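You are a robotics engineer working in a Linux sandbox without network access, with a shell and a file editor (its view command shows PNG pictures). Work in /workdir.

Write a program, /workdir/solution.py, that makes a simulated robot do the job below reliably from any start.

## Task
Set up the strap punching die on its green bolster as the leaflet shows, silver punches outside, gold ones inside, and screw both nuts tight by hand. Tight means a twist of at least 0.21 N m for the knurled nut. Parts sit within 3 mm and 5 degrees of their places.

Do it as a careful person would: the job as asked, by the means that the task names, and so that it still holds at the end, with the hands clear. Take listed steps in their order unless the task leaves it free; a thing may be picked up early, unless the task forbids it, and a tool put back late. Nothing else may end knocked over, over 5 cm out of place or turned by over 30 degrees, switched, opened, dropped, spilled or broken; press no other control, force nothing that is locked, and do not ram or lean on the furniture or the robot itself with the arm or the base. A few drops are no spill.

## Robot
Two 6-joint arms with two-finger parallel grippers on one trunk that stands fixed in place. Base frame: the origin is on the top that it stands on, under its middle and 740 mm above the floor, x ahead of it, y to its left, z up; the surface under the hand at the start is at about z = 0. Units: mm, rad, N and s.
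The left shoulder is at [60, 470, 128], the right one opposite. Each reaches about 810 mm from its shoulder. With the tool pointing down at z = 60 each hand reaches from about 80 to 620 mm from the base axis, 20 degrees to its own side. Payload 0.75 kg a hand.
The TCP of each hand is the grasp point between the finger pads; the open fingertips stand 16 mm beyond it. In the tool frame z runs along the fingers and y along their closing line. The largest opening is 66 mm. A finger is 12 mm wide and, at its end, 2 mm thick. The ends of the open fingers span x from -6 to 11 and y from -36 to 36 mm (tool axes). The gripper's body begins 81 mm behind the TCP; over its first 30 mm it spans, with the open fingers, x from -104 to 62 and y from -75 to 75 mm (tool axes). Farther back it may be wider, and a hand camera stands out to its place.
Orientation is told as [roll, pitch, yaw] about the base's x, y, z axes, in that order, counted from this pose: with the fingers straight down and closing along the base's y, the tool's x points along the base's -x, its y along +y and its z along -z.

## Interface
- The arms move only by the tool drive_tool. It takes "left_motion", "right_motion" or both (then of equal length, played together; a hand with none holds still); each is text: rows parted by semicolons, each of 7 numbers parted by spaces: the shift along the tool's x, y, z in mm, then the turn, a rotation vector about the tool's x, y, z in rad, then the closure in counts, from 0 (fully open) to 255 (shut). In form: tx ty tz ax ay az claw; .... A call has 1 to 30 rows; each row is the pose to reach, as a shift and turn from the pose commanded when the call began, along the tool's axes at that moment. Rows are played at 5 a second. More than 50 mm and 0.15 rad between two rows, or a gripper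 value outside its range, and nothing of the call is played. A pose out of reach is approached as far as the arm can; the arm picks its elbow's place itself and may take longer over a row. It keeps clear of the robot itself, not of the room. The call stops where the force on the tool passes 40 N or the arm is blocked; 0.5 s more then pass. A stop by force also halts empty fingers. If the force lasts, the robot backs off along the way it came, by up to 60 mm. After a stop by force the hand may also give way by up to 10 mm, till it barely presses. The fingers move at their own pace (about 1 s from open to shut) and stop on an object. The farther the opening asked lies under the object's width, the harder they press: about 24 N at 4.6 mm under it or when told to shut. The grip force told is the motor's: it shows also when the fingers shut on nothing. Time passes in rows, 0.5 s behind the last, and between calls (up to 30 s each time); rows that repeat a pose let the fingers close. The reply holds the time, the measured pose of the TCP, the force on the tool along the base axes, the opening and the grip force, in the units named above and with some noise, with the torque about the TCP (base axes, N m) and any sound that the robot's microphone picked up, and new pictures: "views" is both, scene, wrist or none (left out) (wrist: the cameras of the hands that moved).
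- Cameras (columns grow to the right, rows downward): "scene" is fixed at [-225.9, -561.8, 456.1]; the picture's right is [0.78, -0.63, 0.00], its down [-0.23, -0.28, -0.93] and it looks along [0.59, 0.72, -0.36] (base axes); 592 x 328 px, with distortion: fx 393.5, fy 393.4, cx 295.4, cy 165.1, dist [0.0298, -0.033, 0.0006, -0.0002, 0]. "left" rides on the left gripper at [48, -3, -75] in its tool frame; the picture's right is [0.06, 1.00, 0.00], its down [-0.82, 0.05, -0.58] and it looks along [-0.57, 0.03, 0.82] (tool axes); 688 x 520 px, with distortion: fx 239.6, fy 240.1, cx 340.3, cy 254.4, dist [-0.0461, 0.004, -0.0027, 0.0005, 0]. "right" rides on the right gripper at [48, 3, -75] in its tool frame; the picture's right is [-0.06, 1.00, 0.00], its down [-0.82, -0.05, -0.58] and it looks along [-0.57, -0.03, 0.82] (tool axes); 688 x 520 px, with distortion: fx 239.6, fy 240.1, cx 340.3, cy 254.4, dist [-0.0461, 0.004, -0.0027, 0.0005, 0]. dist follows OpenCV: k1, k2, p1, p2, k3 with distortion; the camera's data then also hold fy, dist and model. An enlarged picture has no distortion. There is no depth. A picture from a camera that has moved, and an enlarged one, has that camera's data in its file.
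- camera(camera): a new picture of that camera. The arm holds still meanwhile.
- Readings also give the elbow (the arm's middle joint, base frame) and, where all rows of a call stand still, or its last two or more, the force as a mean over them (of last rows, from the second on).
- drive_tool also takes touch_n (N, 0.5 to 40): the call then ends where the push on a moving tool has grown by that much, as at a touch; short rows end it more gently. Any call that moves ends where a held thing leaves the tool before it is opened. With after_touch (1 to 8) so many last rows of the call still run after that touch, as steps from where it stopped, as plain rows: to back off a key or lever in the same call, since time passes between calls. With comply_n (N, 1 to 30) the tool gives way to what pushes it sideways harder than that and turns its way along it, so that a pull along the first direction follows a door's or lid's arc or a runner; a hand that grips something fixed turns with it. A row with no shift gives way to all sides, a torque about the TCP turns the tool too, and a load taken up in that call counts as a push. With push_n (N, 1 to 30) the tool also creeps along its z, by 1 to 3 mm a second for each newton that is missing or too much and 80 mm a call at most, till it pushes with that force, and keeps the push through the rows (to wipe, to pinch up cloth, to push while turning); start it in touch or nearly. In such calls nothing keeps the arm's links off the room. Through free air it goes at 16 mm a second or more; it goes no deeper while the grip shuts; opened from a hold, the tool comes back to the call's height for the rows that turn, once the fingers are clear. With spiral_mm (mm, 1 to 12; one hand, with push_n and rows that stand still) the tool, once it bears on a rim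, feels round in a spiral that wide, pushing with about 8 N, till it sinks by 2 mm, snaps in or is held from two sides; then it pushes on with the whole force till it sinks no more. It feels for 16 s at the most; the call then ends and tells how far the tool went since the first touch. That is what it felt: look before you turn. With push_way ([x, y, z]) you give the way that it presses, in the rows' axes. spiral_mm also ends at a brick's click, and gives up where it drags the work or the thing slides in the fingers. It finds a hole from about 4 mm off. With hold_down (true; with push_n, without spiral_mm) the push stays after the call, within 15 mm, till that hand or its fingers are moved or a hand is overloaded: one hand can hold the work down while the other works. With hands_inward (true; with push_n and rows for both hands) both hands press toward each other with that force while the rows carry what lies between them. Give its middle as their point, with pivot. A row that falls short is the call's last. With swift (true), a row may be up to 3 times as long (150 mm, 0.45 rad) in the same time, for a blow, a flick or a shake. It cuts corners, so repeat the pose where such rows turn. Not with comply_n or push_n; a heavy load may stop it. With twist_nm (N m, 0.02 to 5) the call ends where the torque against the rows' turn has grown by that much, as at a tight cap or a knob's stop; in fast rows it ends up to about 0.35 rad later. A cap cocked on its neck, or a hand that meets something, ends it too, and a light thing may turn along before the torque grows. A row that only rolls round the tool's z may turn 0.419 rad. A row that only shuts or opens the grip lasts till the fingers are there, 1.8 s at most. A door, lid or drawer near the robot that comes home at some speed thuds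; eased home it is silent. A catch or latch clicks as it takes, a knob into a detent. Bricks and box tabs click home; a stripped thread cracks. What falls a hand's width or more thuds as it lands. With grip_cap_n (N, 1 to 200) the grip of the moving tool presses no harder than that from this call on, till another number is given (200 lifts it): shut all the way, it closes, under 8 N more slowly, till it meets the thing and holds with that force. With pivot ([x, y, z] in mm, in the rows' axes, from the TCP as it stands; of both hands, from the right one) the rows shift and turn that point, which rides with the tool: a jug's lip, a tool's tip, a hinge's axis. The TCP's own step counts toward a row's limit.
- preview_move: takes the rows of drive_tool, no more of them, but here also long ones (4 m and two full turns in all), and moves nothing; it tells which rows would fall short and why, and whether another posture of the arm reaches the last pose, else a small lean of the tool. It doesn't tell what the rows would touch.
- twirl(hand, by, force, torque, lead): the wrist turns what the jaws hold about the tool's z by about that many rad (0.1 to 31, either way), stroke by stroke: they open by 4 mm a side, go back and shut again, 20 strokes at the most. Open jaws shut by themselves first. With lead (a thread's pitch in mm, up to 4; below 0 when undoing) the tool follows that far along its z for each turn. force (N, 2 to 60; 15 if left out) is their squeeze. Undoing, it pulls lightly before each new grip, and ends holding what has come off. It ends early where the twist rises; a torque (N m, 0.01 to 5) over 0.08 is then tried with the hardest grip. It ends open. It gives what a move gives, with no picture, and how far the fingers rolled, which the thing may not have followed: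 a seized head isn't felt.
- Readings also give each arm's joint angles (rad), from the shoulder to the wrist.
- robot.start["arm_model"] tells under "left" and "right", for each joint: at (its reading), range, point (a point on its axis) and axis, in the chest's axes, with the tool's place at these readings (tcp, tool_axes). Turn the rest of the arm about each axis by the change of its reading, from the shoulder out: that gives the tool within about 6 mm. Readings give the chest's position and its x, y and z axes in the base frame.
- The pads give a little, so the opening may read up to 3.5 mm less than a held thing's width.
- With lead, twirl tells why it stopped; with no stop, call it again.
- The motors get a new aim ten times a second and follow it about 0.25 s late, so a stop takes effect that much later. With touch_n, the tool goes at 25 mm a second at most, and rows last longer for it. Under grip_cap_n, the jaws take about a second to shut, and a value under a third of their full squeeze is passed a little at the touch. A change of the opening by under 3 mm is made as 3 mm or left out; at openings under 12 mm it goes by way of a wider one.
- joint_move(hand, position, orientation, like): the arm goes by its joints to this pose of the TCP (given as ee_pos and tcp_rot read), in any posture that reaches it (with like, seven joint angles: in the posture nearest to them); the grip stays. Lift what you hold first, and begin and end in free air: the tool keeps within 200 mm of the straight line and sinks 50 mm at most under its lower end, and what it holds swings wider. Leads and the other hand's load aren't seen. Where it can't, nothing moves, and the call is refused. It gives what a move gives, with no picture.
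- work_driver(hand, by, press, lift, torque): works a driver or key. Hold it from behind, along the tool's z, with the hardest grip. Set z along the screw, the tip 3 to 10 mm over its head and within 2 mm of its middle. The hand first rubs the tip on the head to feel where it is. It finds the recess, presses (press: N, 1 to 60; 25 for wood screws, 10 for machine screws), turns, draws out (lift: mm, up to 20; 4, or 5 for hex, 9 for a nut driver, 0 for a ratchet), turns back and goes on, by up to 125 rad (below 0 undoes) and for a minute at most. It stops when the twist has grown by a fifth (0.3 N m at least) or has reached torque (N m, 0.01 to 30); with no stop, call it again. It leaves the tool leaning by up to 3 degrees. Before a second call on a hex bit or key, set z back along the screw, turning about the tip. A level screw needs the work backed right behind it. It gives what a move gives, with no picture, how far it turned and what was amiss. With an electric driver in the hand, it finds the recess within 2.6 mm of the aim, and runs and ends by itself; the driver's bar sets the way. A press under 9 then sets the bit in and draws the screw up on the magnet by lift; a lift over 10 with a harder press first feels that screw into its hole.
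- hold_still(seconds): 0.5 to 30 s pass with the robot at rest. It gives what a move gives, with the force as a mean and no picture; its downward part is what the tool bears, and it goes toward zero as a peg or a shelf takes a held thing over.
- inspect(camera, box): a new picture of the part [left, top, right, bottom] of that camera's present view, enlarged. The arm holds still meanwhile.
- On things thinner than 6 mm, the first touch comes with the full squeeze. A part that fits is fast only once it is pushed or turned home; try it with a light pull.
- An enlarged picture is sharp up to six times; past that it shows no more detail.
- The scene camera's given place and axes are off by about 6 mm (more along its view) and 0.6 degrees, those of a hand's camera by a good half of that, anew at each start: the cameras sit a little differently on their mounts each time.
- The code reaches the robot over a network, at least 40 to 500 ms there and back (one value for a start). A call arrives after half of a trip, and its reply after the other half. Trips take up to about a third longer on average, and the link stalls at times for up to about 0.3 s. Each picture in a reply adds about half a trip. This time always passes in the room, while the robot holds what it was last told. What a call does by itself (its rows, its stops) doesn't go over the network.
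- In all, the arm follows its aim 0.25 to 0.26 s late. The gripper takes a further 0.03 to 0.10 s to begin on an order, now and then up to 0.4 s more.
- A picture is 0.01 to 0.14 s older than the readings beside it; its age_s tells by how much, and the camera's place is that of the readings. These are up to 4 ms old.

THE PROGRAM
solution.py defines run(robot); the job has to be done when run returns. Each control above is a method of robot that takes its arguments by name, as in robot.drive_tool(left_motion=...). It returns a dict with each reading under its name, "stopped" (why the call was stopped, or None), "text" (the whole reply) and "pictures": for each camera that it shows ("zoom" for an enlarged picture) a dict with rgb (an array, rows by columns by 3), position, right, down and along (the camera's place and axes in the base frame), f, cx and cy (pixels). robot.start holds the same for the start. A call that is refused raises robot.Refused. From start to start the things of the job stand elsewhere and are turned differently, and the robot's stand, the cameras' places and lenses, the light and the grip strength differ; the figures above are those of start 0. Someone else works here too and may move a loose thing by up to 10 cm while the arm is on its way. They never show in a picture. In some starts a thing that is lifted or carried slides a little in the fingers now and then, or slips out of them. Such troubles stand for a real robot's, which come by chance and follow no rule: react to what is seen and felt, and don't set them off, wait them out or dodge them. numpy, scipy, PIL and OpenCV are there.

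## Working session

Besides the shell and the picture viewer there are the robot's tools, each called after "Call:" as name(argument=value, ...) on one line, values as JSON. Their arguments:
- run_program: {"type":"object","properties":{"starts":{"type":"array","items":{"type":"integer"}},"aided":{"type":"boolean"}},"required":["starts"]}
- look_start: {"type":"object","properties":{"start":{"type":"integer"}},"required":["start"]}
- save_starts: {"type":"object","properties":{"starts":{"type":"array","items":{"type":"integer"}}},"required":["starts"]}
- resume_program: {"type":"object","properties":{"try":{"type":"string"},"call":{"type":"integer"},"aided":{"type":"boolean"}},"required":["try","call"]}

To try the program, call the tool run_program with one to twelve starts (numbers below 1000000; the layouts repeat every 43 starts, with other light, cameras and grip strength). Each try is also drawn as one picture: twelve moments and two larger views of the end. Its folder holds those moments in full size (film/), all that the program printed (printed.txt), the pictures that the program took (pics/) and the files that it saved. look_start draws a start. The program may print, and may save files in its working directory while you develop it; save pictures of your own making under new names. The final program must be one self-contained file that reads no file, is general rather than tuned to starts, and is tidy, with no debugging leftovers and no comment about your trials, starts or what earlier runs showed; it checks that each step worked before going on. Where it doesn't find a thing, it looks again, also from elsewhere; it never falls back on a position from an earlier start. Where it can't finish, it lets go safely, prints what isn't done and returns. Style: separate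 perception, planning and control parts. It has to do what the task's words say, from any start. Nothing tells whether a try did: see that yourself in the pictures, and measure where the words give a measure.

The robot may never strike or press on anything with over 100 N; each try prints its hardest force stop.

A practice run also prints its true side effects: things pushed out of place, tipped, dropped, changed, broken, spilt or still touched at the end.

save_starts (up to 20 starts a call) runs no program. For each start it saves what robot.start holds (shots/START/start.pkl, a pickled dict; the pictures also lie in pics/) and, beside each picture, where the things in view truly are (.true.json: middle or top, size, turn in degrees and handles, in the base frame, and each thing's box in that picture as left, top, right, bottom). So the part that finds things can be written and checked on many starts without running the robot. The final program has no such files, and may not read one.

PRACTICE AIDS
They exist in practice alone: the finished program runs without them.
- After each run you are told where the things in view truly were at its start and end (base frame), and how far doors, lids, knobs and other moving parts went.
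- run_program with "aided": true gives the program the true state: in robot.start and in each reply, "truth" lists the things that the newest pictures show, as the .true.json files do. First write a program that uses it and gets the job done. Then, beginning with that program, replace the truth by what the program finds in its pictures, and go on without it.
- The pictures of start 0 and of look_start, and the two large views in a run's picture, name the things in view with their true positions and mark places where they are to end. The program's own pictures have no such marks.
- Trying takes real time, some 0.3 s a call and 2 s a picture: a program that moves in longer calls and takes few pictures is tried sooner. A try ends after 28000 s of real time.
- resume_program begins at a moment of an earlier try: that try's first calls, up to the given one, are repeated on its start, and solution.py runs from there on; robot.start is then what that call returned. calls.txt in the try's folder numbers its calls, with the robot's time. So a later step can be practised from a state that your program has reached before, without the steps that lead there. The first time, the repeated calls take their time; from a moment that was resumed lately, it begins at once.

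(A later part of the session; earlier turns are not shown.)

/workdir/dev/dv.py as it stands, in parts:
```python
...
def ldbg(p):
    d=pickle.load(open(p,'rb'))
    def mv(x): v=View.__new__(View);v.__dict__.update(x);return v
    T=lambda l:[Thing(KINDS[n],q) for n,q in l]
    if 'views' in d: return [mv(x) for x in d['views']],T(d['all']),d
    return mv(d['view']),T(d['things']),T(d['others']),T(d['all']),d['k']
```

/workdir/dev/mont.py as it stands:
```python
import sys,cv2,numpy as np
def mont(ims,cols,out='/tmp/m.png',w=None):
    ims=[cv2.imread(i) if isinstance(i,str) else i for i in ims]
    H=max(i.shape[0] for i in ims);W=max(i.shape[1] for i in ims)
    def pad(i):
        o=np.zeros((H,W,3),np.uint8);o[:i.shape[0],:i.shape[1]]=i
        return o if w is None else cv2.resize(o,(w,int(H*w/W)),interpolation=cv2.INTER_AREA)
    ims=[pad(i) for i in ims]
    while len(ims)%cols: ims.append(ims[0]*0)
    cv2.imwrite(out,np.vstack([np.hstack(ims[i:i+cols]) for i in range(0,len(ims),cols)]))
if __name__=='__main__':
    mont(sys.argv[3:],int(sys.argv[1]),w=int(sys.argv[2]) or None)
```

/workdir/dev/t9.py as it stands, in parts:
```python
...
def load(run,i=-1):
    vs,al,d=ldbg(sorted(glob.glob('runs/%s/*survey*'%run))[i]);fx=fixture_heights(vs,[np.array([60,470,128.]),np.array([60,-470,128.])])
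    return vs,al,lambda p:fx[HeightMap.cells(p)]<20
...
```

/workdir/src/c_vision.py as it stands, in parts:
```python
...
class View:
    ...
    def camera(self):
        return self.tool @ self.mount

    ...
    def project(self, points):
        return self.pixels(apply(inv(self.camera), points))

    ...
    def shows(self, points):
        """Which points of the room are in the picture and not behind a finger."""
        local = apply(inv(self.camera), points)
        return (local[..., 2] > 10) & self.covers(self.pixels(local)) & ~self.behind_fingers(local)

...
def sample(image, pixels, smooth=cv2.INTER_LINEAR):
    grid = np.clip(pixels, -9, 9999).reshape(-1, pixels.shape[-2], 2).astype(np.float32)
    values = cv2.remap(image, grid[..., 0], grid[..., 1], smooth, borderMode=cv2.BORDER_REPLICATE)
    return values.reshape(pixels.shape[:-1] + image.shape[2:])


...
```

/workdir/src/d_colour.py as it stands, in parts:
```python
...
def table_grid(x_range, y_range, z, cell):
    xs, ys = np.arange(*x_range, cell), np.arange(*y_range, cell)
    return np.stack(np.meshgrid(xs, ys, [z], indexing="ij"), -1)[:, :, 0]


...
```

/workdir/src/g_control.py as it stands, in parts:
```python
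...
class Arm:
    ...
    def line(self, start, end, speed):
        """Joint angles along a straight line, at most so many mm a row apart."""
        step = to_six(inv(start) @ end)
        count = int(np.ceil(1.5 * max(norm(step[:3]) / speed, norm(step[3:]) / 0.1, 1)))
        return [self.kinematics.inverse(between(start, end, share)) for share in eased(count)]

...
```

```bash
cd /workdir && cat src/b_models.py src/c_vision.py
```

```text
# ======================================================================================
# Models of the things
# ======================================================================================


@dataclass(frozen=True)
class Prism:
    """An upright solid with a rounded rectangle for its plan; it may have a chamfer or fillet and a tapered point."""
    half_x: float
    half_y: float
    radius: float
    bottom: float
    top: float
    x: float = 0.0
    y: float = 0.0
    chamfer: float = 0.0
    fillet: float = 0.0
    taper: float = 0.0
    point: float = 0.0

    def inset(self, z):
        return (np.clip(z - self.top + self.chamfer + self.fillet, 0, self.chamfer + self.fillet)
                + np.interp(z, (self.bottom, self.bottom + self.point), (self.taper, 0)))

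    def plan_distance(self, points):
        dx = np.abs(points[..., 0] - self.x) - (self.half_x - self.radius)
        dy = np.abs(points[..., 1] - self.y) - (self.half_y - self.radius)
        return np.hypot(np.maximum(dx, 0), np.maximum(dy, 0)) + np.minimum(np.maximum(dx, dy), 0) - self.radius

    def contains(self, points, margin=0.0):
        z = points[..., 2]
        return (self.plan_distance(points) + self.inset(z) < margin) & (z > self.bottom - margin) & (z < self.top + margin)

    def outline(self, z):
        """Points round the plan at height z, with their outward normals; corners are left out."""
        if self.radius == self.half_x == self.half_y:
            count = int(np.clip(4 * self.radius, 24, 36))
            angles = (np.arange(count) + 0.5) * 2 * np.pi / count
            normals = np.c_[np.cos(angles), np.sin(angles), 0 * angles]
            return normals * (self.radius - self.inset(z)) + (self.x, self.y, z), normals
        points, normals = [], []
        for normal, along, depth, length in ((EX, EY, self.half_x, self.half_y), (EY, EX, self.half_y, self.half_x)):
            span = length - self.radius - 2
            steps = np.linspace(-span, span, int(np.clip(span / 1.8, 5, 36)))
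            for side in (1, -1):
                points.append(side * depth * normal + steps[:, None] * along)
                normals.append(np.tile(side * normal, (len(steps), 1)))
        return np.vstack(points) + (self.x, self.y, z), np.vstack(normals)


def box(width, length, bottom, top, x=0.0, y=0.0, corner=0.0):
    return Prism(width / 2, length / 2, corner, bottom, top, x, y)


def rod(diameter, bottom, top, x=0.0, y=0.0, **bevels):
    return Prism(diameter / 2, diameter / 2, diameter / 2, bottom, top, x, y, **bevels)


@dataclass(frozen=True)
class Kind:
    """What a thing looks like. Its frame lies in the middle of its underside, y along its length."""
    name: str
    colour: str
    solids: tuple
    holes: tuple = ()
    labels: tuple = ()

    @property
    def body(self):
        return self.solids[0]

    @property
    def is_round(self):
        return self.body.half_x == self.body.half_y

    @property
    def middle(self):
        return EZ * (self.body.bottom + self.body.top) / 2

    @property
    def has_shank(self):
        return self.body.bottom > 10


BOLSTER_TOP, POCKET_FLOOR, PILLAR_Y, PILLAR_TOP, STUD_TOP = 22.0, 18.0, 88.0, 98.0, 114.5
PEG_HOLES = ((42.0, 40.0), (42.0, -40.0))
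INNER_Y, OUTER_Y, PLATE_HEIGHT = 16.0, 48.0, 38.0
STAND_TOP = 44.0
STAND_HOLES = tuple(itertools.product((-25.0, 25.0), (-44.0, 0.0, 44.0)))
SIDES = (1, -1)

BOLSTER = Kind(
    "bolster", "green",
    (box(110, 250, 0, BOLSTER_TOP, x=5, corner=8),
     *(rod(12, BOLSTER_TOP, PILLAR_TOP, y=side * PILLAR_Y) for side in SIDES),
     *(rod(8, PILLAR_TOP, STUD_TOP, y=side * PILLAR_Y) for side in SIDES)),
    (box(41.2, 131.2, POCKET_FLOOR, BOLSTER_TOP), *(rod(8.6, 8, BOLSTER_TOP, x, y) for x, y in PEG_HOLES)),
    (box(16.3, 110.3, BOLSTER_TOP, BOLSTER_TOP, x=-37),))
STAND = Kind("punch stand", "wood", (box(84, 132, 0, STAND_TOP),), tuple(rod(9, 5, STAND_TOP, x, y) for x, y in STAND_HOLES))
PAD = Kind("cutting pad", "white", (box(40, 130, 0, 12),))
PLATE = Kind(
    "guide plate", "blue", (box(40, 208, 0, 12),),
    (*(rod(8.8, 0, 12, y=side * y) for side in SIDES for y in (INNER_Y, OUTER_Y)),
     *(rod(12.8, 0, 12, y=side * PILLAR_Y) for side in SIDES)))
BAR = Kind("striker bar", "black", (box(30, 208, 0, 10),),
           tuple(rod(12.8, 0, 10, y=side * PILLAR_Y) for side in SIDES))
BUSH = Kind("spacer bush", "gold", (rod(24, 0, 16),), (rod(12.8, 0, 16),))
SPRING = Kind("die spring", "red", (rod(25, 0, 40),), (rod(13.6, 0, 40),))
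NUT = Kind("knurled nut", "light", (rod(29.6, 3.5, 15), rod(19, 0, 3.5)), (rod(8.8, 0, 15),))
PEG = Kind("gauge peg", "gold", (rod(16, 14, 30, fillet=1.7), rod(8, 0, 14, taper=0.5, point=0.5)))
GOLD_PUNCH = Kind("gold punch", "gold", (rod(14, 39, 57, chamfer=1), rod(8, 6.5, 39), rod(3, 0, 6.5)))
SILVER_PUNCH = Kind("silver punch", "steel", (rod(14, 39, 57, chamfer=1), rod(8, 0, 39, taper=1.5, point=6)))
PUNCHES = (GOLD_PUNCH, SILVER_PUNCH)
EMPTY_HOLE = Kind("empty hole", "black", (), (rod(9, 5, STAND_TOP),))


def depth_in_stand(kind):
    """The height of a peg's or punch's lower end when it hangs in the stand by its head."""
    return STAND_TOP - kind.body.bottom


@dataclass(eq=False)
class Thing:
    kind: Kind
    pose: np.ndarray

    @property
    def position(self):
        return self.pose[:3, 3]

    @property
    def middle(self):
        return apply(self.pose, self.kind.middle)


def face_points(x_range, y_range, z, spacing):
    xs, ys = (np.linspace(*span, int(abs(span[1] - span[0]) / spacing) + 2) for span in (x_range, y_range))
    return np.stack(np.meshgrid(xs, ys, [z]), -1).reshape(-1, 3)


@functools.lru_cache(maxsize=None)
def surface_points(prism, spacing):
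    """Points on a prism's two ends and its flank."""
    plan = face_points((prism.x - prism.half_x, prism.x + prism.half_x),
                       (prism.y - prism.half_y, prism.y + prism.half_y), 0, spacing)
    ends = plan[prism.plan_distance(plan) < 0.3]
    heights = np.linspace(prism.bottom, prism.top, int((prism.top - prism.bottom) / spacing) + 2)
    return np.vstack([ends + EZ * prism.bottom, ends + EZ * prism.top, *(prism.outline(z)[0] for z in heights)])


def thing_points(thing, spacing):
    return apply(thing.pose, np.vstack([surface_points(solid, spacing) for solid in thing.kind.solids]))


def is_upright(frame):
    return tilt_of(frame) < 0.6


def is_on_side(frame):
    return abs(frame[2, 2]) < 0.6


def tipped(kind, angle):
    """The pose of a part that lies tipped by an angle, over the spot under its middle."""
    thing = Thing(kind, pose(turn(EX * angle)))
    return shifted(thing.pose, -np.r_[thing.middle[:2], thing_points(thing, 4.0)[:, 2].min()])


def side_poses(kind, step):
    """A round part on its side, pointing every way; a punch's head outweighs its shank too little to lift it."""
    side = tipped(kind, 0.09 * (kind in PUNCHES) - np.pi / 2)
    return [flat(0, 0, yaw) @ side for yaw in np.arange(0, np.pi * (1 + (len(kind.solids) > 1)) - 0.01, step)]


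def resting_poses(kind):
    """The ways a part may lie on a level top after a fall; a long one may have its ends on other things."""
    if not kind.is_round:
        return [pose(turn(EX * (one - other) / 2 / kind.body.half_y), EZ * (one + other) / 2)
                for one, other in itertools.product((0, 12, 24), repeat=2)]
    return [np.eye(4)] + [tipped(kind, np.pi)] * (len(kind.solids) > 1) + side_poses(kind, np.pi / 8)
# ======================================================================================
# Perception: pictures, and fitting a model's edges to them
# ======================================================================================


class View:
    """A picture of a hand's camera with the readings that go with it."""

    def __init__(self, picture, hand, angles, read_tool, opening):
        self.hand, self.angles, self.opening = hand, angles, opening
        self.rgb = picture["rgb"]
        self.focal = np.array([picture["f"], picture.get("fy", picture["f"])])
        self.centre = np.array([picture["cx"], picture["cy"]])
        self.distortion = np.array(picture.get("dist", np.zeros(5)), float)
        u, _, vt = np.linalg.svd(np.c_[picture["right"], picture["down"], picture["along"]])
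        self.told_mount = inv(read_tool) @ pose(u @ vt, picture["position"])
        self.tool, self.mount = read_tool, self.told_mount
        self.tint = np.ones(3)

    def colours(self):
        return Colours(self, self.tint)

    @property
    def camera(self):
        return self.tool @ self.mount

    def pixels(self, points):
        """Where points given in the camera's frame show."""
        x, y = (points[..., i] / np.maximum(points[..., 2], 1e-3) for i in (0, 1))
        k1, k2, p1, p2, _ = self.distortion
        r2 = np.minimum(x * x + y * y, 5)
        radial = 1 + k1 * r2 + k2 * r2 * r2
        return np.stack([x * radial + 2 * p1 * x * y + p2 * (r2 + 2 * x * x),
                         y * radial + p1 * (r2 + 2 * y * y) + 2 * p2 * x * y], -1) * self.focal + self.centre

    def project(self, points):
        return self.pixels(apply(inv(self.camera), points))

    def box_round(self, point, share=1 / 3):
        """A part of the picture that has a point in its middle."""
        size = np.array(self.rgb.shape[1::-1])
        corner = np.clip(self.project(point) - size * share / 2, 0, size * (1 - share))
        return np.r_[corner, corner + size * share]

    def covers(self, pixels, margin=3):
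        return np.all((pixels >= margin) & (pixels < np.array(self.rgb.shape[1::-1]) - 1 - margin), -1)

    def shows(self, points):
        """Which points of the room are in the picture and not behind a finger."""
        local = apply(inv(self.camera), points)
        return (local[..., 2] > 10) & self.covers(self.pixels(local)) & ~self.behind_fingers(local)

    def behind_fingers(self, local, margin=1.2):
        """Sight lines are cut with the plane of the fingertips and held against the fingers' outline there."""
        eye = self.mount[:3, 3]
        points = apply(self.mount, local)

        def on_plane(p):
            return eye + (p - eye) * (FINGER_NEAR[2] - eye[2]) / np.maximum(p[..., 2:] - eye[2], 1e-3)

        hits, hidden = on_plane(points), np.zeros(local.shape[:-1], bool)
        for side in SIDES:
            corners = on_plane(finger_outline(side, self.opening))
            inside = np.ones_like(hidden)
            for start, end in zip(corners, corners[1:]):
                inside &= (hits - start) @ np.cross(EZ, unit(end - start)) * side < margin
            hidden |= inside
        return hidden


def sample(image, pixels, smooth=cv2.INTER_LINEAR):
    grid = np.clip(pixels, -9, 9999).reshape(-1, pixels.shape[-2], 2).astype(np.float32)
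    values = cv2.remap(image, grid[..., 0], grid[..., 1], smooth, borderMode=cv2.BORDER_REPLICATE)
    return values.reshape(pixels.shape[:-1] + image.shape[2:])


FINGER_NEAR, FINGER_FAR = np.array([8.98, 0, 16.08]), np.array([-1.45, 0, 16.4])
PADS = np.array([3.0, 0, 9])


def finger_outline(side, opening):
    """A finger's outline as its camera sees it: up its back, across its end, down its far edge."""
    near, far = FINGER_NEAR + EY * side * opening / 2, FINGER_FAR + EY * side * opening / 2
    return np.array([near + 40 * np.array([0.18, side * 0.494, -1]), near,
                     far, far + 50 * np.array([-0.367, side * 0.102, -1])])


@dataclass
class Edges:
    """Points on a model's edges. Polarity is 1 where it gets lighter along the normal, -1 darker, 0 unknown."""
    points: np.ndarray
    tangents: np.ndarray
    normals: np.ndarray
    polarity: np.ndarray

    @staticmethod
    def join(pieces):
        return Edges(*(np.concatenate([np.broadcast_to(piece[i], (len(piece[0]),) + shape) for piece in pieces])
                       for i, shape in enumerate(((3,), (3,), (3,), ()))))

    def only(self, keep):
        return Edges(self.points[keep], self.tangents[keep], self.normals[keep], self.polarity[keep])


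def finger_edges(opening):
    pieces = []
    for side in SIDES:
        corners = finger_outline(side, opening)
        for start, end, count, normal in zip(corners, corners[1:], (22, 12, 26), (EX, -side * EY, -side * EY)):
            pieces.append((np.linspace(start, end, count + 4)[2:-2], unit(end - start), normal, 1))
    return Edges.join(pieces)


def kind_edges(kind, eye):
    """The rims, holes and flanks of a thing that face an eye given in the thing's frame."""
    pieces = []

    def rim(prism, z, polarity, facing_only=False):
        points, normals = prism.outline(z)
        keep = np.sum(unit(eye - points) * normals, 1) > 0.12 if facing_only else slice(None)
        pieces.append((points[keep], np.cross(EZ, normals[keep]), normals[keep], polarity))

    for solid in kind.solids:
        others = [other for other in kind.solids if other is not solid]
        if solid.fillet:
            points, normals = solid.outline(solid.top - solid.fillet)
            sight = unit(eye - points)
            slope = np.clip(np.arctan2(-np.sum(sight * normals, 1), sight[:, 2]), 0.3, np.pi / 2)[:, None]
            points = points + solid.fillet * (normals * (np.cos(slope) - 1) + EZ * np.sin(slope))
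            pieces.append((points, np.cross(EZ, normals), normals, 0))
        elif not any(other.contains(np.array([solid.x, solid.y, solid.top + 1])) for other in others):
            rim(solid, solid.top, 0, eye[2] < solid.top)
            if solid.chamfer:
                rim(solid, solid.top - solid.chamfer, 0, True)
        if kind.name not in (BOLSTER.name, STAND.name):
            if not any(other.contains(np.array([solid.x, solid.y, solid.bottom - 1])) and other.radius > solid.radius
                       for other in others):
                rim(solid, solid.bottom, 0, eye[2] > solid.bottom)
        toward = eye[:2] - (solid.x, solid.y)
        if solid.radius == solid.half_x and norm(toward) > 2.5 * solid.radius:
            heights = np.linspace(solid.bottom + solid.point + 2, solid.top - 2,
                                  int(np.clip((solid.top - solid.bottom) / 2, 6, 16)))
            for side in SIDES:
                angle = np.arctan2(toward[1], toward[0]) + side * np.arccos(solid.radius / norm(toward))
                normal = np.array([np.cos(angle), np.sin(angle), 0])
                pieces.append((normal * solid.radius + (solid.x, solid.y, 0) + heights[:, None] * EZ, EZ, normal, 0))
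    for hole in kind.holes:
        rim(hole, hole.top, 1)
    for label in kind.labels:
        rim(label, label.top, -1)
    return Edges.join(pieces)


def in_sight(points, eye, things):
    """Which points no solid of the things hides from the eye."""
    steps = np.r_[1.0, np.arange(2.5, 135, 2.0)]
    rays = points[:, None] + unit(eye - points)[:, None] * steps[:, None]
    clear = np.ones(len(points), bool)
    for thing in things:
        local = apply(inv(thing.pose), rays)
        for solid in thing.kind.solids:
            clear &= ~solid.contains(local, -0.15).any(1)
    return clear


@dataclass
class Fit:
    """A fitted pose, what the picture tells of its six numbers, how many of its edge points show, and how plainly."""
    pose: np.ndarray
    information: np.ndarray
    found: int
    sought: int
    clarity: float = 0.0

    @property
    def support(self):
        return self.found / max(self.sought, 12)

    @property
    def merit(self):
        return self.found - 0.6 * (self.sought - self.found)


class EdgeScan:
    """The picture's contrast along the normals of a model's edges."""

    STEP = 0.5

    def __init__(self, view, in_camera, edges, reach):
        self.pixels = view.pixels(apply(in_camera, edges.points))

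        def moved(change):
            return (view.pixels(apply(in_camera, edges.points + 0.01 * change)) - self.pixels) / 0.01

        along = unit(moved(edges.tangents))
        self.across = np.c_[along[:, 1], -along[:, 0]]
        self.across *= np.where(np.sum(moved(edges.normals) * self.across, 1) < 0, -1, 1)[:, None]
        by_shift = np.stack([np.sum(moved(axis) * self.across, 1) for axis in np.eye(3)], 1)
        self.jacobian = np.c_[by_shift, np.cross(edges.points, by_shift)]
        offsets = np.arange(-np.ceil(reach) - 1.5, np.ceil(reach) + 1.51, self.STEP)
        line = self.pixels[:, None] + self.across[:, None] * offsets[:, None]
        image = view.rgb.astype(np.float32)
        profile = sum(sample(image, line + along[:, None] * k, cv2.INTER_CUBIC) for k in (-1, 0, 1)) / 3
        slope = (profile[:, 4:] - profile[:, :-4] + profile[:, 3:-1] - profile[:, 1:-3]) / 3
        grey = slope.mean(-1)
        self.offsets = offsets[2:-2]
        self.contrast = np.sqrt(grey ** 2 + 3 * np.sum((slope - grey[..., None]) ** 2, -1))
        self.contrast[grey * edges.polarity[:, None] < 0] = 0

    def peaks(self, reach):
        """For each point the offset of the likeliest edge, and its contrast, which is 0 where there is none."""
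        left, middle, right = self.contrast[:, :-2], self.contrast[:, 1:-1], self.contrast[:, 2:]
        is_peak = (middle >= left) & (middle >= right) & (middle > 2.5)
        best = np.argmax(np.sqrt(middle) * is_peak * np.exp(-0.5 * (self.offsets[1:-1] / reach) ** 2), 1)
        a, b, c, found = (values[np.arange(len(best)), best] for values in (left, middle, right, is_peak))
        return self.offsets[best + 1] + self.STEP / 2 * (a - c) / np.minimum(a - 2 * b + c, -1e-6), b * found

    def likeliest(self, spread):
        """The mix of the spread's columns that puts most edge points on contrast, by narrowing random draws."""
        gains = self.jacobian @ spread
        ridge = self.contrast / (self.contrast + 8)
        ridge = (ridge - 0.7 * cv2.blur(ridge, (13, 1))).astype(np.float32)
        draws = np.random.default_rng(0)
        pool = draws.normal(size=(3000, spread.shape[1])) * 1.3
        width = np.percentile(norm(gains, axis=1), 80)
        for share in (0.3, 0.2, 0.12, 0.07, 0.04):
            evidence = cv2.GaussianBlur(ridge, (0, 1), max(0.6 * share * width / self.STEP, 0.8))
            columns = np.clip(np.rint((pool @ gains.T - self.offsets[0]) / self.STEP), 0, len(self.offsets) - 1)
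            score = evidence[np.arange(len(gains)), columns.astype(int)].mean(1) - 0.002 * np.sum(pool ** 2, 1)
            best = pool[np.argsort(-score)[:30]]
            pool = np.vstack([best, np.repeat(best, 40, 0) + draws.normal(size=(1200, best.shape[1])) * share])
        return best[0]


def fit_edges(view, edges_at, guess, spread):
    """Moves a model from a guessed pose in the room, within a spread (6 x n, its own frame), onto the picture.

    edges_at(pose) gives the edges that show at a pose.
    """
    to_camera, mix, current = inv(view.camera), np.zeros(spread.shape[1]), guess
    fit = Fit(guess, np.zeros((6, 6)), 0, 0)
    edges = edges_at(current)
    if len(edges.points) < 8:
        return fit
    gains = norm(EdgeScan(view, to_camera @ current, edges, 1).jacobian @ spread, axis=1)
    if np.percentile(gains, 80) > 0.7:
        mix = EdgeScan(view, to_camera @ current, edges, min(3 * gains.max(), 70) + 3).likeliest(spread)
    for step, reach in enumerate((3.0, 2.5, 2.0, 1.5, 1.5)):
        current = guess @ to_pose(spread @ mix)
        edges = edges_at(current) if step in (0, 2) else edges
        if len(edges.points) < 8:
            return fit
        scan = EdgeScan(view, to_camera @ current, edges, reach)
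        offsets, contrast = scan.peaks(reach)
        weights = (contrast > 0) / (1 + (offsets / (0.3 * reach)) ** 2) / 0.6 ** 2
        gains = scan.jacobian @ spread
        mix = mix + np.linalg.solve(gains.T * weights @ gains + np.eye(len(mix)), gains.T @ (weights * offsets) - mix)
    hits = contrast[(contrast > 0) & (np.abs(offsets) < 0.8)]
    return Fit(guess @ to_pose(spread @ mix), scan.jacobian.T * weights @ scan.jacobian, len(hits), len(offsets),
               np.sum(hits / (hits + 8)) / (len(offsets) + 15))


def fit_thing(view, thing, spread, others=()):
    """Fits a thing to a picture; the other things only hide parts of it."""
    eye = view.camera[:3, 3]
    near = [other for other in others if other is not thing and norm(other.position - thing.position) < 260]

    def edges_at(frame):
        edges = kind_edges(thing.kind, apply(inv(frame), eye))
        edges = edges.only(view.shows(apply(frame, edges.points)))
        return edges.only(in_sight(apply(frame, edges.points), eye, [Thing(thing.kind, frame), *near]))

    return fit_edges(view, edges_at, thing.pose, spread)


def spread_of(x=0.0, y=0.0, z=0.0, roll=0.0, pitch=0.0, yaw=0.0):
    sizes = np.array([x, y, z, roll, pitch, yaw])
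    return np.diag(sizes)[:, sizes > 0]


def level_spread(thing, shift, turn_by=0.0, rise=0.0, tilt=0.0):
    """The spread of a thing that may have slid and turned on the top that it lies on."""
    turn_by *= is_on_side(thing.pose) or not thing.kind.is_round
    level = flat(*thing.middle[:2], yaw_of(thing.pose), thing.middle[2])
    return carried(inv(thing.pose) @ level) @ spread_of(shift, shift, rise, tilt, 0, turn_by)


def fit_in_hand(view, kind, hold, others=()):
    """Fits a held thing near its last hold, else where a slide or a swing between the pads would have put it."""
    def fit_from(guess):
        spread = carried(inv(guess) @ pose(position=PADS)) @ spread_of(1.3, 0.5, 1.3, 0.012, 0.03, 0.01)
        return fit_thing(view, Thing(kind, view.tool @ guess), spread, others)

    best = fit_from(hold)
    if best.support < 0.7:
        down = -view.tool[2, :3]
        wider = max((fit_from(pose(turn(EY * swing), PADS + slide * down) @ pose(position=-PADS) @ hold)
                     for swing in (0, 0.08, -0.08, 0.18, -0.18, 0.3, -0.3, 0.44, -0.44) for slide in (-3, 0.5, 4, 8)),
                    key=lambda fit: fit.merit)
        if wider.merit > best.merit + 0.28 * best.sought:
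            best = fit_from(inv(view.tool) @ wider.pose)
    return best


def fit_over_seat(view, kind, frame, height, others):
    """Fits a part in its seat, else up to some height over it."""
    def fit_at(z):
        return fit_thing(view, Thing(kind, shifted(frame, EZ * z)), spread_of(1, 1, 2, 0.03, 0.03, 0.01), others)

    best = fit_at(0)
    if best.support < 0.75:
        higher = max((fit_at(z) for z in np.arange(3.5, height + 4, 3.5)), key=lambda fit: fit.merit)
        if higher.merit > best.merit + 0.2 * best.sought:
            best = higher
    return best
```

```bash
cd /workdir && python3 dev/sum.py 017_start9 | cut -c1-330; grep -n " slot " runs/017_start9/trace.txt | cut -c1-160; sed -n 455,475p runs/017_start9/trace.txt | cut -c1-200
```

```text
== 017_start9
 S
15 t107 pad r,0 c0.15 p7p7p7h9h9Lh9Lh9 d1.8 h9 d1.6 h9Lh9Lh9 d1.4 h9 d1.3 h9Lh9 d1.7 h9 d1.4 h9Lh9Lh9Lh9Lh9Lh9 d1.4 h9 d1.4 h9Lh9Lh9Lh9Lh9Lh9Lh9 d1.7 h9 d1.5 h9Lh9Lh9Lh9Lh9Lh9 d1.5 h9 d1.2 h9Lh9 d1.1 h9 d1.3 h9Lh9Lh9Lh9Lh9Lh9Lh9Lh9 d1.7 h9 d1.6 h9Lh9Lh9 d0.5 h9 d0.5  [169:cutting pad would not go into place]h9h9 S X0.65@140,43,5
189 t427 pad r,0 c0.12 p7p7p7h9h9Lh9Lh9Lh9 d4.4 H2/10 ck0.76(0.5,0.5,-0.8)
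211 t487 peg r,0 c0.59 p5p5p5h9h9Lh9Lh9 d4.8 H3/14 ck0.64(0.1,0.6,0.2)
230 t529 peg r,0 c0.97 p6p6p5h9h8Lh8Lh8 d3.6 H3/8 ck0.63(-0.3,-0.1,-0.4)
249 t576 bush r,11 c1.18 p5p5p6h9h9Lh9Lh9 d7.7 H0/5 ck0.54(0.1,-0.1,1.5)
268 t632 bush l,11 c1.18 p5p5p5h9h9Lh9 d1.9 h9 d12.0 H4/5 ck0.55(0.2,0.2,1.1)
287 t682 plate l,0 c4.63 p7p7p7h9h9
295 t712 plate r,0 c0.13 p7p7p7h9h8Lh8 d5.6 H3/7 ck0.75(-0.2,0.2,-0.1)
311 t762 punch r,0 c0.02 p3p4p5h7h8Lh8 d5.1 H4/15 ck0.48(0.2,0.2,0.5)
327 t804 punch r,0 c0.17 p4p4p4h7h7Lh8Lh8 d4.5 H4/8 ck0.47(0.1,0.7,-0.1)
346 t847 punch r,0 c0.48 p3p3p4h9h7Lh7Lh7Lh8 d7.0 H4/13 ck0.55(-0.4,0.1,-0.4) [368:ilver punch was found] S X0.12@319,-70,82/0.0 X0.24@317,-26,59/180 X0.27@318,-166,58/84. X0.32@281,-165,30/84. X0.33@278,-66,30/84. X0.26@318,-10,30/84.
424 t1116 punch None cinf  [425:silver punch cannot be reached] S X0.13@315,-69,99/0.0 [469:left arm did not arrive: stopped in row 15 (le] S X0.57@250,-427,53/0.0
484 t1305 punch r,0 c0.50 p3p4p4h9h8Lh8Lh8 d6.0 H3/11 ck0.53(0.3,0.3,0.1)
503 t1353 spring l,11 c1.18 p5p5p5h8h8Lh8 d3.7 H5/4 ck0.58(1.0,-1.0,0.5)
519 t1400 spring l,0 c4.45 p6p6p5h8h8
527 t1429 spring r,0 c0.44 p6p6p6h9h9Lh9Lh9 d4.0 H3/12 ck0.62(-0.2,1.2,0.1)
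546 t1488 bar r,24 c4.81 p5p5p4h8h8Lh8 d5.7 H2/5 ck0.56(0.4,1.2,-0.2)
562 t1522 nut r,0 c0.41 p6p4p4h9h9Lh9Lh9 d1.9 h9 d1.9 h9Lh9Lh9 d2.0 h9 d1.9 h9Lh9 d2.1 h9 d2.1 h9Lh9Lh9Lh9 d2.0 h9 d8.3 H2/18
618 t1610 nut r c0.00 p5p5p4 n7.2 n7.0 n4.9 n4.4 n4.0 n2.8 n1.6! n0.1 T0.21! n-1.4 T0.40 ck0.73(-0.6,-0.3,-0.4)
677 t1772 nut r,0 c0.41 p5p5p4h8h9Lh9Lh9Lh9 d5.8 H2/12
697 t1826 nut r c0.00 p6p5p4 n7.0 n5.8 n4.1 n2.9 n1.9 n0.3 n-0.1! n-0.6 T0.11! n-0.0 T0.34 ck0.72(-0.0,-0.1,0.7)
2:2 c55 t107 slot empty=0.67 shapes=[0.61 0.76 0.76] gold=0.00 at=[ 248.52 -426.68   30.  ]
3:3 c55 t107 slot empty=0.56 shapes=[0.92 0.42 0.42] gold=1.00 at=[ 257.16 -383.54   30.  ]
4:4 c55 t107 slot empty=0.51 shapes=[0.47 0.85 0.85] gold=1.00 at=[ 265.79 -340.39   30.  ]
5:5 c55 t107 slot empty=0.58 shapes=[0.96 0.66 0.66] gold=1.00 at=[ 297.55 -436.49   30.  ]
6:6 c55 t107 slot empty=0.64 shapes=[0.44 0.8  0.8 ] gold=1.00 at=[ 306.19 -393.35   30.  ]
7:7 c55 t107 slot empty=0.59 shapes=[0.53 0.78 0.78] gold=0.00 at=[ 314.82 -350.2    30.  ]
173:173 c215 t397 slot empty=0.34 shapes=[0.23 0.4  0.4 ] gold=0.00 at=[ 248.9  -427.75   30.  ]
174:174 c215 t397 slot empty=0.33 shapes=[0.72 0.43 0.43] gold=1.00 at=[ 257.41 -384.58   30.  ]
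175:175 c215 t397 slot empty=0.36 shapes=[0.33 0.61 0.61] gold=1.00 at=[ 265.93 -341.41   30.  ]
176:176 c215 t397 slot empty=0.46 shapes=[0.71 0.49 0.49] gold=1.00 at=[ 297.95 -437.43   30.  ]
177:177 c215 t397 slot empty=0.45 shapes=[0.33 0.61 0.61] gold=1.00 at=[ 306.47 -394.26   30.  ]
178:178 c215 t397 slot empty=0.42 shapes=[0.32 0.62 0.62] gold=0.00 at=[ 314.99 -351.09   30.  ]
370:370 c528 t937 slot empty=0.31 shapes=[0.21 0.39 0.39] gold=0.00 at=[ 249.28 -427.95   30.  ]
371:371 c528 t937 slot empty=0.75 shapes=[0.37 0.37 0.37] gold=0.00 at=[ 257.52 -384.73   30.  ]
372:372 c528 t937 slot empty=0.75 shapes=[0.32 0.34 0.34] gold=0.00 at=[ 265.76 -341.51   30.  ]
373:373 c528 t937 slot empty=0.75 shapes=[0.35 0.31 0.31] gold=0.00 at=[ 298.4  -437.32   30.  ]
374:374 c528 t937 slot empty=0.75 shapes=[0.34 0.41 0.41] gold=0.00 at=[ 306.64 -394.1    30.  ]
375:375 c528 t937 slot empty=0.75 shapes=[0.4  0.33 0.33] gold=0.00 at=[ 314.88 -350.87   30.  ]
427:427 c629 t1159 slot empty=0.33 shapes=[0.21 0.38 0.38] gold=0.00 at=[ 249.84 -427.8    30.  ]
428:428 c629 t1159 slot empty=0.49 shapes=[0.24 0.25 0.25] gold=0.00 at=[ 257.92 -384.55   30.  ]
429:429 c629 t1159 slot empty=0.75 shapes=[0.34 0.32 0.32] gold=0.00 at=[ 266.01 -341.3    30.  ]
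430:430 c629 t1159 slot empty=0.50 shapes=[0.23 0.27 0.27] gold=0.00 at=[ 298.98 -436.99   30.  ]
431:431 c629 t1159 slot empty=0.49 shapes=[0.26 0.22 0.22] gold=0.00 at=[ 307.07 -393.74   30.  ]
432:432 c629 t1159 slot empty=1.00 shapes=[0.5  0.48 0.48] gold=0.00 at=[ 315.16 -350.49   30.  ]
471:471 c672 t1268 slot empty=0.65 shapes=[0.44 0.77 0.77] gold=0.00 at=[ 249.35 -426.97   30.  ]
472:472 c672 t1268 slot empty=1.00 shapes=[0.45 0.46 0.46] gold=0.00 at=[ 257.64 -383.76   30.  ]
473:473 c672 t1268 slot empty=0.97 shapes=[0.41 0.42 0.42] gold=0.00 at=[ 265.93 -340.55   30.  ]
474:474 c672 t1268 slot empty=1.00 shapes=[0.35 0.42 0.42] gold=0.00 at=[ 298.45 -436.39   30.  ]
475:475 c672 t1268 slot empty=1.00 shapes=[0.4  0.48 0.48] gold=0.00 at=[ 306.75 -393.18   30.  ]
476:476 c672 t1268 slot empty=0.97 shapes=[0.37 0.44 0.44] gold=0.00 at=[ 315.04 -349.97   30.  ]
455 c641 t1191 lead clarity=0.23 new=0.04 at=[ 441. -179.   18.] tilt=84.84
456 c641 t1191 lead clarity=0.27 new=0.18 at=[ 317. -208.   59.] tilt=180.00
457 c641 t1191 lead clarity=0.23 new=0.06 at=[ 428. -212.   18.] tilt=84.84
458 c641 t1191 lead clarity=0.44 new=0.15 at=[277. -71.  30.] tilt=84.84
459 c641 t1191 lead clarity=0.48 new=0.16 at=[ 276. -158.   30.] tilt=84.84
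460 c641 t1191 lead clarity=0.25 new=0.08 at=[ 326. -168.   58.] tilt=84.84
461 c641 t1191 lead clarity=0.20 new=0.06 at=[ 416. -155.   18.] tilt=84.84
462 c641 t1191 lead clarity=0.19 new=0.12 at=[ 318. -218.   70.] tilt=0.00
463 c641 t1191 lead clarity=0.20 new=0.06 at=[ 402. -187.   18.] tilt=84.84
464 c641 t1191 lead clarity=0.28 new=0.11 at=[ 312. -444.   52.] tilt=84.84
465 c641 t1191 lead clarity=0.27 new=0.12 at=[ 329. -383.   52.] tilt=84.84
466 c641 t1191 lead clarity=0.25 new=0.05 at=[ 301. -447.   52.] tilt=84.84
467 c641 t1191 lead clarity=0.23 new=0.06 at=[ 287. -383.   52.] tilt=84.84
468 c641 t1191 lead clarity=0.27 new=0.14 at=[321. -21.  98.] tilt=0.00
469 c644 t1231 setback what=the left arm did not arrive: stopped in row 15 (left hand): the arm was blocked (hand on something outside); the commanded pose is now the measured one
470 c672 t1268 found kind=punch stand scores=[(0.98, 282, -388), (0.43, 283, -587), (0.26, 364, -501)]
471 c672 t1268 slot empty=0.65 shapes=[0.44 0.77 0.77] gold=0.00 at=[ 249.35 -426.97   30.  ]
472 c672 t1268 slot empty=1.00 shapes=[0.45 0.46 0.46] gold=0.00 at=[ 257.64 -383.76   30.  ]
473 c672 t1268 slot empty=0.97 shapes=[0.41 0.42 0.42] gold=0.00 at=[ 265.93 -340.55   30.  ]
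474 c672 t1268 slot empty=1.00 shapes=[0.35 0.42 0.42] gold=0.00 at=[ 298.45 -436.39   30.  ]
475 c672 t1268 slot empty=1.00 shapes=[0.4  0.48 0.48] gold=0.00 at=[ 306.75 -393.18   30.  ]
```

```bash
cd /workdir && awk '/^== 64[0-6] /{p=1} /^== 647 /{p=0} p' runs/017_start9/replies.txt | cut -c1-260 | grep -v "^right_\|chest" | head -70; grep -n "^64[1-4]" runs/017_start9/calls.txt | cut -c1-300; sed -n 436,454p runs/017_start9/trace.txt | cut -c1-150
```

```text
== 640 camera {'camera': 'right'}
taken
== 641 inspect {'camera': 'right', 'box': [126, 17, 470, 277]}
1.85 times; it has an f, cx and cy of its own
== 642 drive_tool {'right_motion': '..', 'views': 'none'}
clock: 1225.9
left_ee_pos: [255.4, 451.5, 260.8]
left_tcp_rot: [0.065, 0.012, 0.04]
left_force: [0.7, -0.3, 0.3]
left_wrist_torque: [-0.01, 0.03, 0.02]
left_grip_width: 65.6
left_finger_force: 0.1
left_joint angles: [0.157, -0.515, 0.0, 1.946, -0.063, 1.737, 0.187]
left_elbow: [-35.0, 485.0, 417.9]
right joints allow a turn about the tool's z of: [2.793, -3.142]
== 643 drive_tool {'right_motion': '..', 'views': 'none'}
clock: 1227.4
left_ee_pos: [255.3, 451.5, 260.8]
left_tcp_rot: [0.065, 0.012, 0.04]
left_force: [-0.4, -0.5, 0.8]
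left_wrist_torque: [0.01, 0.04, 0.04]
left_grip_width: 65.6
left_finger_force: 0.0
left_joint angles: [0.157, -0.515, 0.0, 1.946, -0.063, 1.737, 0.187]
left_elbow: [-35.0, 485.0, 417.9]
right joints allow a turn about the tool's z of: [2.793, -3.142]
== 644 drive_tool {'left_motion': '..', 'views': 'none'}
clock: 1231.0
left_ee_pos: [176.3, 562.2, 261.3]
left_tcp_rot: [0.052, -0.047, 0.798]
left_force: [-1.9, -0.9, -1.2]
left_wrist_torque: [-0.26, 0.23, 0.01]
left_grip_width: 65.6
left_finger_force: 0.0
left_joint angles: [-0.588, -0.714, 0.0, 2.061, -0.063, 1.759, 0.199]
left_elbow: [-66.1, 386.0, 393.9]
left joints allow a turn about the tool's z of: [3.142, -2.793]
stops so far: 1
stopped in row 15 (left hand): the arm was blocked (hand on something outside); the commanded pose is now the measured one
== 645 drive_tool {'left_motion': '..', 'views': 'none'}
clock: 1232.2
left_ee_pos: [176.5, 562.3, 261.4]
left_tcp_rot: [0.052, -0.047, 0.798]
left_force: [-2.4, -1.7, -0.6]
left_mean force: [-2.54, -1.27, -1.97]
left_wrist_torque: [-0.15, 0.2, -0.01]
left_grip_width: 65.6
left_finger_force: 0.0
left_joint angles: [-0.588, -0.714, 0.0, 2.061, -0.063, 1.759, 0.199]
left_elbow: [-66.1, 386.0, 393.9]
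left joints allow a turn about the tool's z of: [3.142, -2.793]
stops so far: 1
== 646 drive_tool {'left_motion': '..', 'views': 'none'}
clock: 1233.3
left_ee_pos: [178.0, 564.0, 266.6]
left_tcp_rot: [0.054, -0.056, 0.8]
left_force: [-2.8, -0.2, -6.6]
left_wrist_torque: [0.12, -0.32, -0.06]
left_grip_width: 65.6
left_finger_force: 0.2
left_joint angles: [-0.586, -0.707, 0.0, 2.039, -0.065, 1.766, 0.199]
left_elbow: [-64.8, 387.1, 395.1]
left joints allow a turn about the tool's z of: [3.142, -2.793]
stops so far: 1
641:641 1191.8 s inspect
642:642 1225.9 s drive_tool
643:643 1227.4 s drive_tool
644:644 1231.0 s drive_tool
436 c629 t1159 survey 
437 c641 t1191 exam clarity=0.13 at=[315.27 -69.46  99.  ] tilt=0.00
438 c641 t1191 exam clarity=0.13 at=[315.27 -69.46  99.  ] tilt=0.00
439 c641 t1191 exam clarity=0.13 at=[315.27 -69.46  99.  ] tilt=0.00
440 c641 t1191 lead clarity=0.25 new=0.02 at=[ 251. -426.   52.] tilt=84.84
441 c641 t1191 lead clarity=0.24 new=0.05 at=[ 233. -431.   52.] tilt=84.84
442 c641 t1191 lead clarity=0.24 new=0.12 at=[  22. -377.    9.] tilt=180.00
443 c641 t1191 lead clarity=0.28 new=0.11 at=[ 329. -586.    8.] tilt=84.84
444 c641 t1191 lead clarity=0.27 new=0.08 at=[ 33. 366.   8.] tilt=84.84
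445 c641 t1191 lead clarity=0.33 new=0.11 at=[ 305. -553.    8.] tilt=84.84
446 c641 t1191 lead clarity=0.27 new=0.14 at=[ 297. -425.   52.] tilt=84.84
447 c641 t1191 lead clarity=0.23 new=0.04 at=[ 560. -581.    8.] tilt=84.84
448 c641 t1191 lead clarity=0.24 new=0.02 at=[ 595. -598.    8.] tilt=84.84
449 c641 t1191 lead clarity=0.23 new=0.00 at=[ 537. -596.    8.] tilt=84.84
450 c641 t1191 lead clarity=0.20 new=0.06 at=[ 558. -562.    8.] tilt=84.84
451 c641 t1191 lead clarity=0.27 new=0.17 at=[317. -26.  59.] tilt=180.00
452 c641 t1191 lead clarity=0.23 new=0.10 at=[ 386. -492.    8.] tilt=84.84
453 c641 t1191 lead clarity=0.28 new=0.19 at=[121. 545.   8.] tilt=84.84
454 c641 t1191 lead clarity=0.25 new=0.06 at=[ 308. -384.   52.] tilt=84.84
```

```bash
cd /workdir && cat > /tmp/a.py <<'E'
exec(open('/workdir/dev/dv.py').read())
vs,al,d=ldbg(sorted(glob.glob('runs/017_start9/dbg_*_survey.pkl'))[0])
L=[v for v in vs if v.hand=='left'][:3]
s=cv2.imread(glob.glob('runs/017_start9/pics/000_scene.png')[0]) if glob.glob('runs/017_start9/pics/000_scene.png') else cv2.imread('start0/pics/000_scene.png')
mont([cv2.resize(s,(688,520))]+[np.ascontiguousarray(v.rgb[...,::-1]) for v in L],2,w=688)
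E
rm -f /tmp/m.png; python3 /tmp/a.py; ls runs/017_start9/pics | head -3
```

```text
000_left.json
000_left.png
000_right.json
```

View /tmp/m.png

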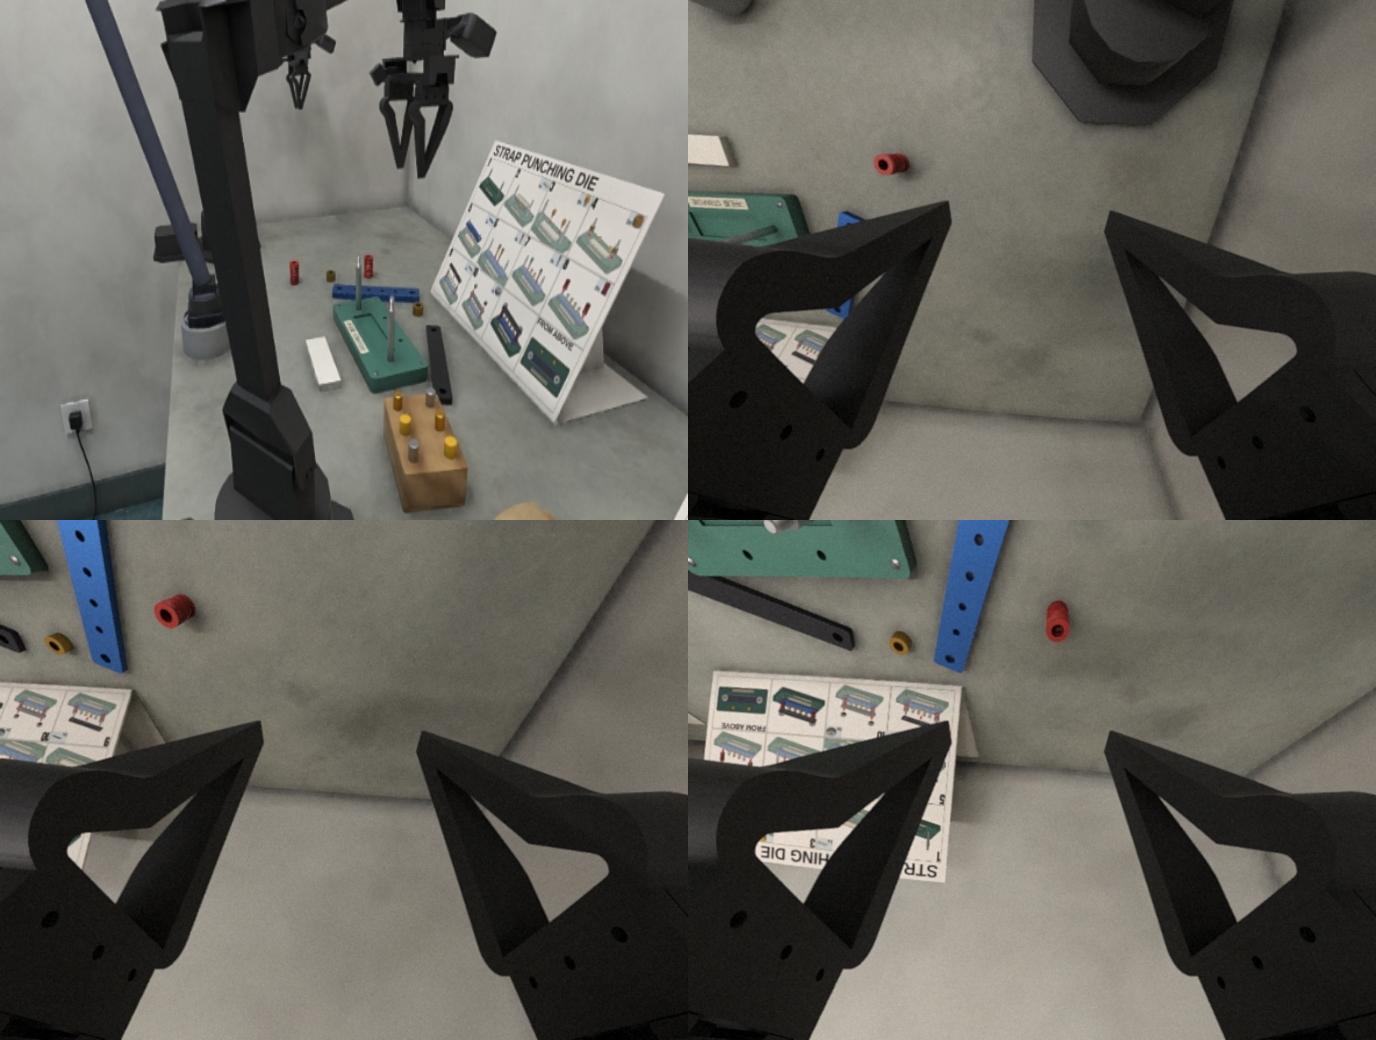

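```bash
cd /workdir && cat src/a_geometry.py | sed -n 60,139p; python3 - <<'E'
import glob,json,numpy as np
P={}
for f in glob.glob('shots/*/pics/*scene*.true.json')+glob.glob('shots/*/*scene*.true.json'):
    d=json.load(open(f)); d=d if isinstance(d,list) else d.get('things',d)
    for t in d:
        c=t.get('centre') or t.get('top')
        if c: P.setdefault(t['name'],[]).append(c)
for k,v in P.items():
    v=np.array(v);print(k,len(v),v.min(0).round(),v.max(0).round())
E
python3 - <<'E'
import re,glob,numpy as np
E=[];T=[]
for f in glob.glob('/workdir/runs/017*/replies.txt'):
    s=open(f).read()
    E+=[[float(x) for x in m.split(',')] for m in re.findall(r'_elbow: \[(.*?)\]',s)]
    T+=[[float(x) for x in m.split(',')] for m in re.findall(r'_ee_pos: \[(.*?)\]',s)]
E=np.array(E);T=np.array(T);print(E.min(0),E.max(0),T.min(0),T.max(0))
E
```

```text
    rotation, result = frame[:3, :3], np.zeros((6, 6))
    result[:3, :3] = result[3:, 3:] = rotation
    result[:3, 3:] = np.cross(frame[:3, 3], rotation.T).T
    return result


def unit(vectors):
    return vectors / (norm(vectors, axis=-1, keepdims=True) + 1e-12)


def wrap(angle, period=2 * np.pi):
    return (angle + period / 2) % period - period / 2


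def yaw_of(frame):
    return np.arctan2(frame[1, 0], frame[0, 0])


def tilt_of(frame):
    return np.arccos(np.clip(frame[2, 2], -1, 1))


def tool_rotation(heading, lean=0.0):
    """Fingers down, the camera looking along the heading, the fingertips leaned that way."""
    return turn(EZ * heading) @ turn(-EY * lean) @ TOOL_DOWN


class Kinematics:
    """One arm in its own angles: waist, upper arm's rise, elbow, forearm roll, wrist pitch, wrist roll."""

    FLANGE = np.array([[0.0, 0, 1], [0, 1, 0], [-1, 0, 0]])
    AXES = (EZ, -EY, EY, EX, EY, EX)

    def __init__(self, model, chest):
        points = np.array(model["point"])
        self.shoulder = points[1] + chest
        self.upper = norm(points[3] - points[1])
        self.fore = norm(points[5] - points[3])
        self.hand = norm(np.array(model["tcp"]) - points[5])
        self.links = (0, self.upper, self.fore, 0, 0, self.hand)
        self.roll_limit = model["range"][6][1]
        self.pitch_limit = model["range"][5][1]

    def chain(self, angles):
        """The tool's pose, and each joint's place and axis."""
        rotation, point, points, axes = np.eye(3), self.shoulder, [], []
        for axis, angle, link in zip(self.AXES, angles, self.links):
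            points.append(point)
            axes.append(rotation @ axis)
            rotation = rotation @ turn(axis * angle)
            point = point + link * rotation[:, 0]
        return pose(rotation @ self.FLANGE, point), np.array(points), np.array(axes)

    def forward(self, angles):
        return self.chain(angles)[0]

    def jacobian(self, angles, point):
        """Shift of a point that rides with the tool, and the tool's turn, for each joint."""
        _, points, axes = self.chain(angles)
        return np.vstack([np.cross(axes, point - points).T, axes.T])

    def limited(self, angles):
        """The posture with the wrist's joints kept off their ends."""
        ends = np.array([np.inf, np.inf, np.inf, np.inf, self.pitch_limit, self.roll_limit]) - 0.025
        return np.clip(angles, -ends, ends)

    def wrist(self, tool):
        return tool[:3, 3] - self.hand * tool[:3, 2] - self.shoulder

    def inverse(self, tool):
        wrist = self.wrist(tool)
        reach = min(norm(wrist), self.upper + self.fore - 0.01)
        waist = np.arctan2(wrist[1], wrist[0])
        at_shoulder, at_wrist = (np.arccos(np.clip((a * a + reach * reach - b * b) / (2 * a * reach), -1, 1))
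                                 for a, b in ((self.upper, self.fore), (self.fore, self.upper)))
        rise = np.arctan2(wrist[2], norm(wrist[:2])) + at_shoulder
        elbow = at_shoulder + at_wrist
        rest = (turn(EZ * waist) @ turn(EY * (elbow - rise))).T @ tool[:3, :3] @ self.FLANGE.T
        return np.array([waist, rise, elbow, np.arctan2(rest[1, 0], -rest[2, 0]),
                         np.arccos(np.clip(rest[0, 0], -1, 1)), np.arctan2(rest[0, 1], rest[0, 2])])
cutting pad 40 [  25. -137.    6.] [510. 391.   6.]
guide plate 40 [142. -42.   6.] [507. 412.   6.]
striker bar 39 [ 151. -333.    5.] [481. 142.   5.]
wide hole punch 80 [ 222. -425.   34.] [470.  46.  34.]
fine hole punch 80 [ 205. -391.   34.] [466.  36.  34.]
gauge peg 80 [ 214. -434.   45.] [463.  -7.  45.]
spacer bush 77 [  64. -141.    8.] [551. 541.   8.]
die spring 80 [  78. -146.   20.] [513. 432.  20.]
knurled nut 74 [  47. -415.    8.] [310.  51.   8.]
punch stand 38 [ 267. -386.   22.] [ 441. -109.   22.]
slotted loop 8 [ 260. -520.   24.] [ 350. -340.   24.]
leaflet 4 [606. -97. 133.] [621.  33. 133.]
[ -66.1 -558.1  244. ] [273.  544.9 434.2] [  50.1 -650.9   14.6] [461.8 564.  311.6]
```

```bash
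cd /workdir && cat > /tmp/a.py <<'E'
exec(open('/workdir/dev/dv.py').read())
ims=[]
for r in (0,7,2,6,8,9):
    vs,al,d=ldbg(sorted(glob.glob('runs/017_start%d/dbg_*_survey.pkl'%r))[0])
    g=table_grid((-150,900),(-900,900),0,3);tot=np.zeros(g.shape);w=np.zeros(g.shape[:2])
    for v in vs:
        s=v.camera[:3,3]-g;k=v.shows(g)*(s[...,2]/norm(s,axis=-1))**10;tot+=k[...,None]*sample(v.rgb,v.project(g));w+=k
    im=(tot/(w[...,None]+1e-12)).astype(np.uint8)[::-1,::-1,::-1].copy()
    for y in(-650,-600,600,650): cv2.line(im,(int((900-y)/3),0),(int((900-y)/3),15),(0,0,255),1);cv2.line(im,(int((900-y)/3),160),(int((900-y)/3),175),(0,0,255),1)
    for x in(600,700): cv2.line(im,(0,int((900-x)/3)),(30,int((900-x)/3)),(0,0,255),1)
    ims.append(im)
mont(ims,2,w=600)
E
rm -f /tmp/m.png; python3 /tmp/a.py; python3 - <<'E'
import glob,json
for f in sorted(glob.glob('/workdir/shots/*/pics/*scene*.true.json')):
    d=json.load(open(f)); d=d if isinstance(d,list) else d.get('things',d)
    for t in d:
        c=t.get('centre')
        if c and (abs(c[1])>440 or c[0]>520 or c[0]<60) and t['name']!='leaflet': print(f.split('/')[3],t['name'],c)
E
```

```text
1 cutting pad [39.0, 113.0, 6.0]
2 knurled nut [47.0, -96.0, 8.0]
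26 cutting pad [25.0, 157.0, 6.0]
37 spacer bush [294.0, 541.0, 8.0]
38 spacer bush [538.0, 248.0, 8.0]
38 knurled nut [49.0, -117.0, 8.0]
39 spacer bush [551.0, 277.0, 8.0]
9 slotted loop [260.0, -520.0, 24.0]
9 slotted loop [350.0, -520.0, 24.0]
```

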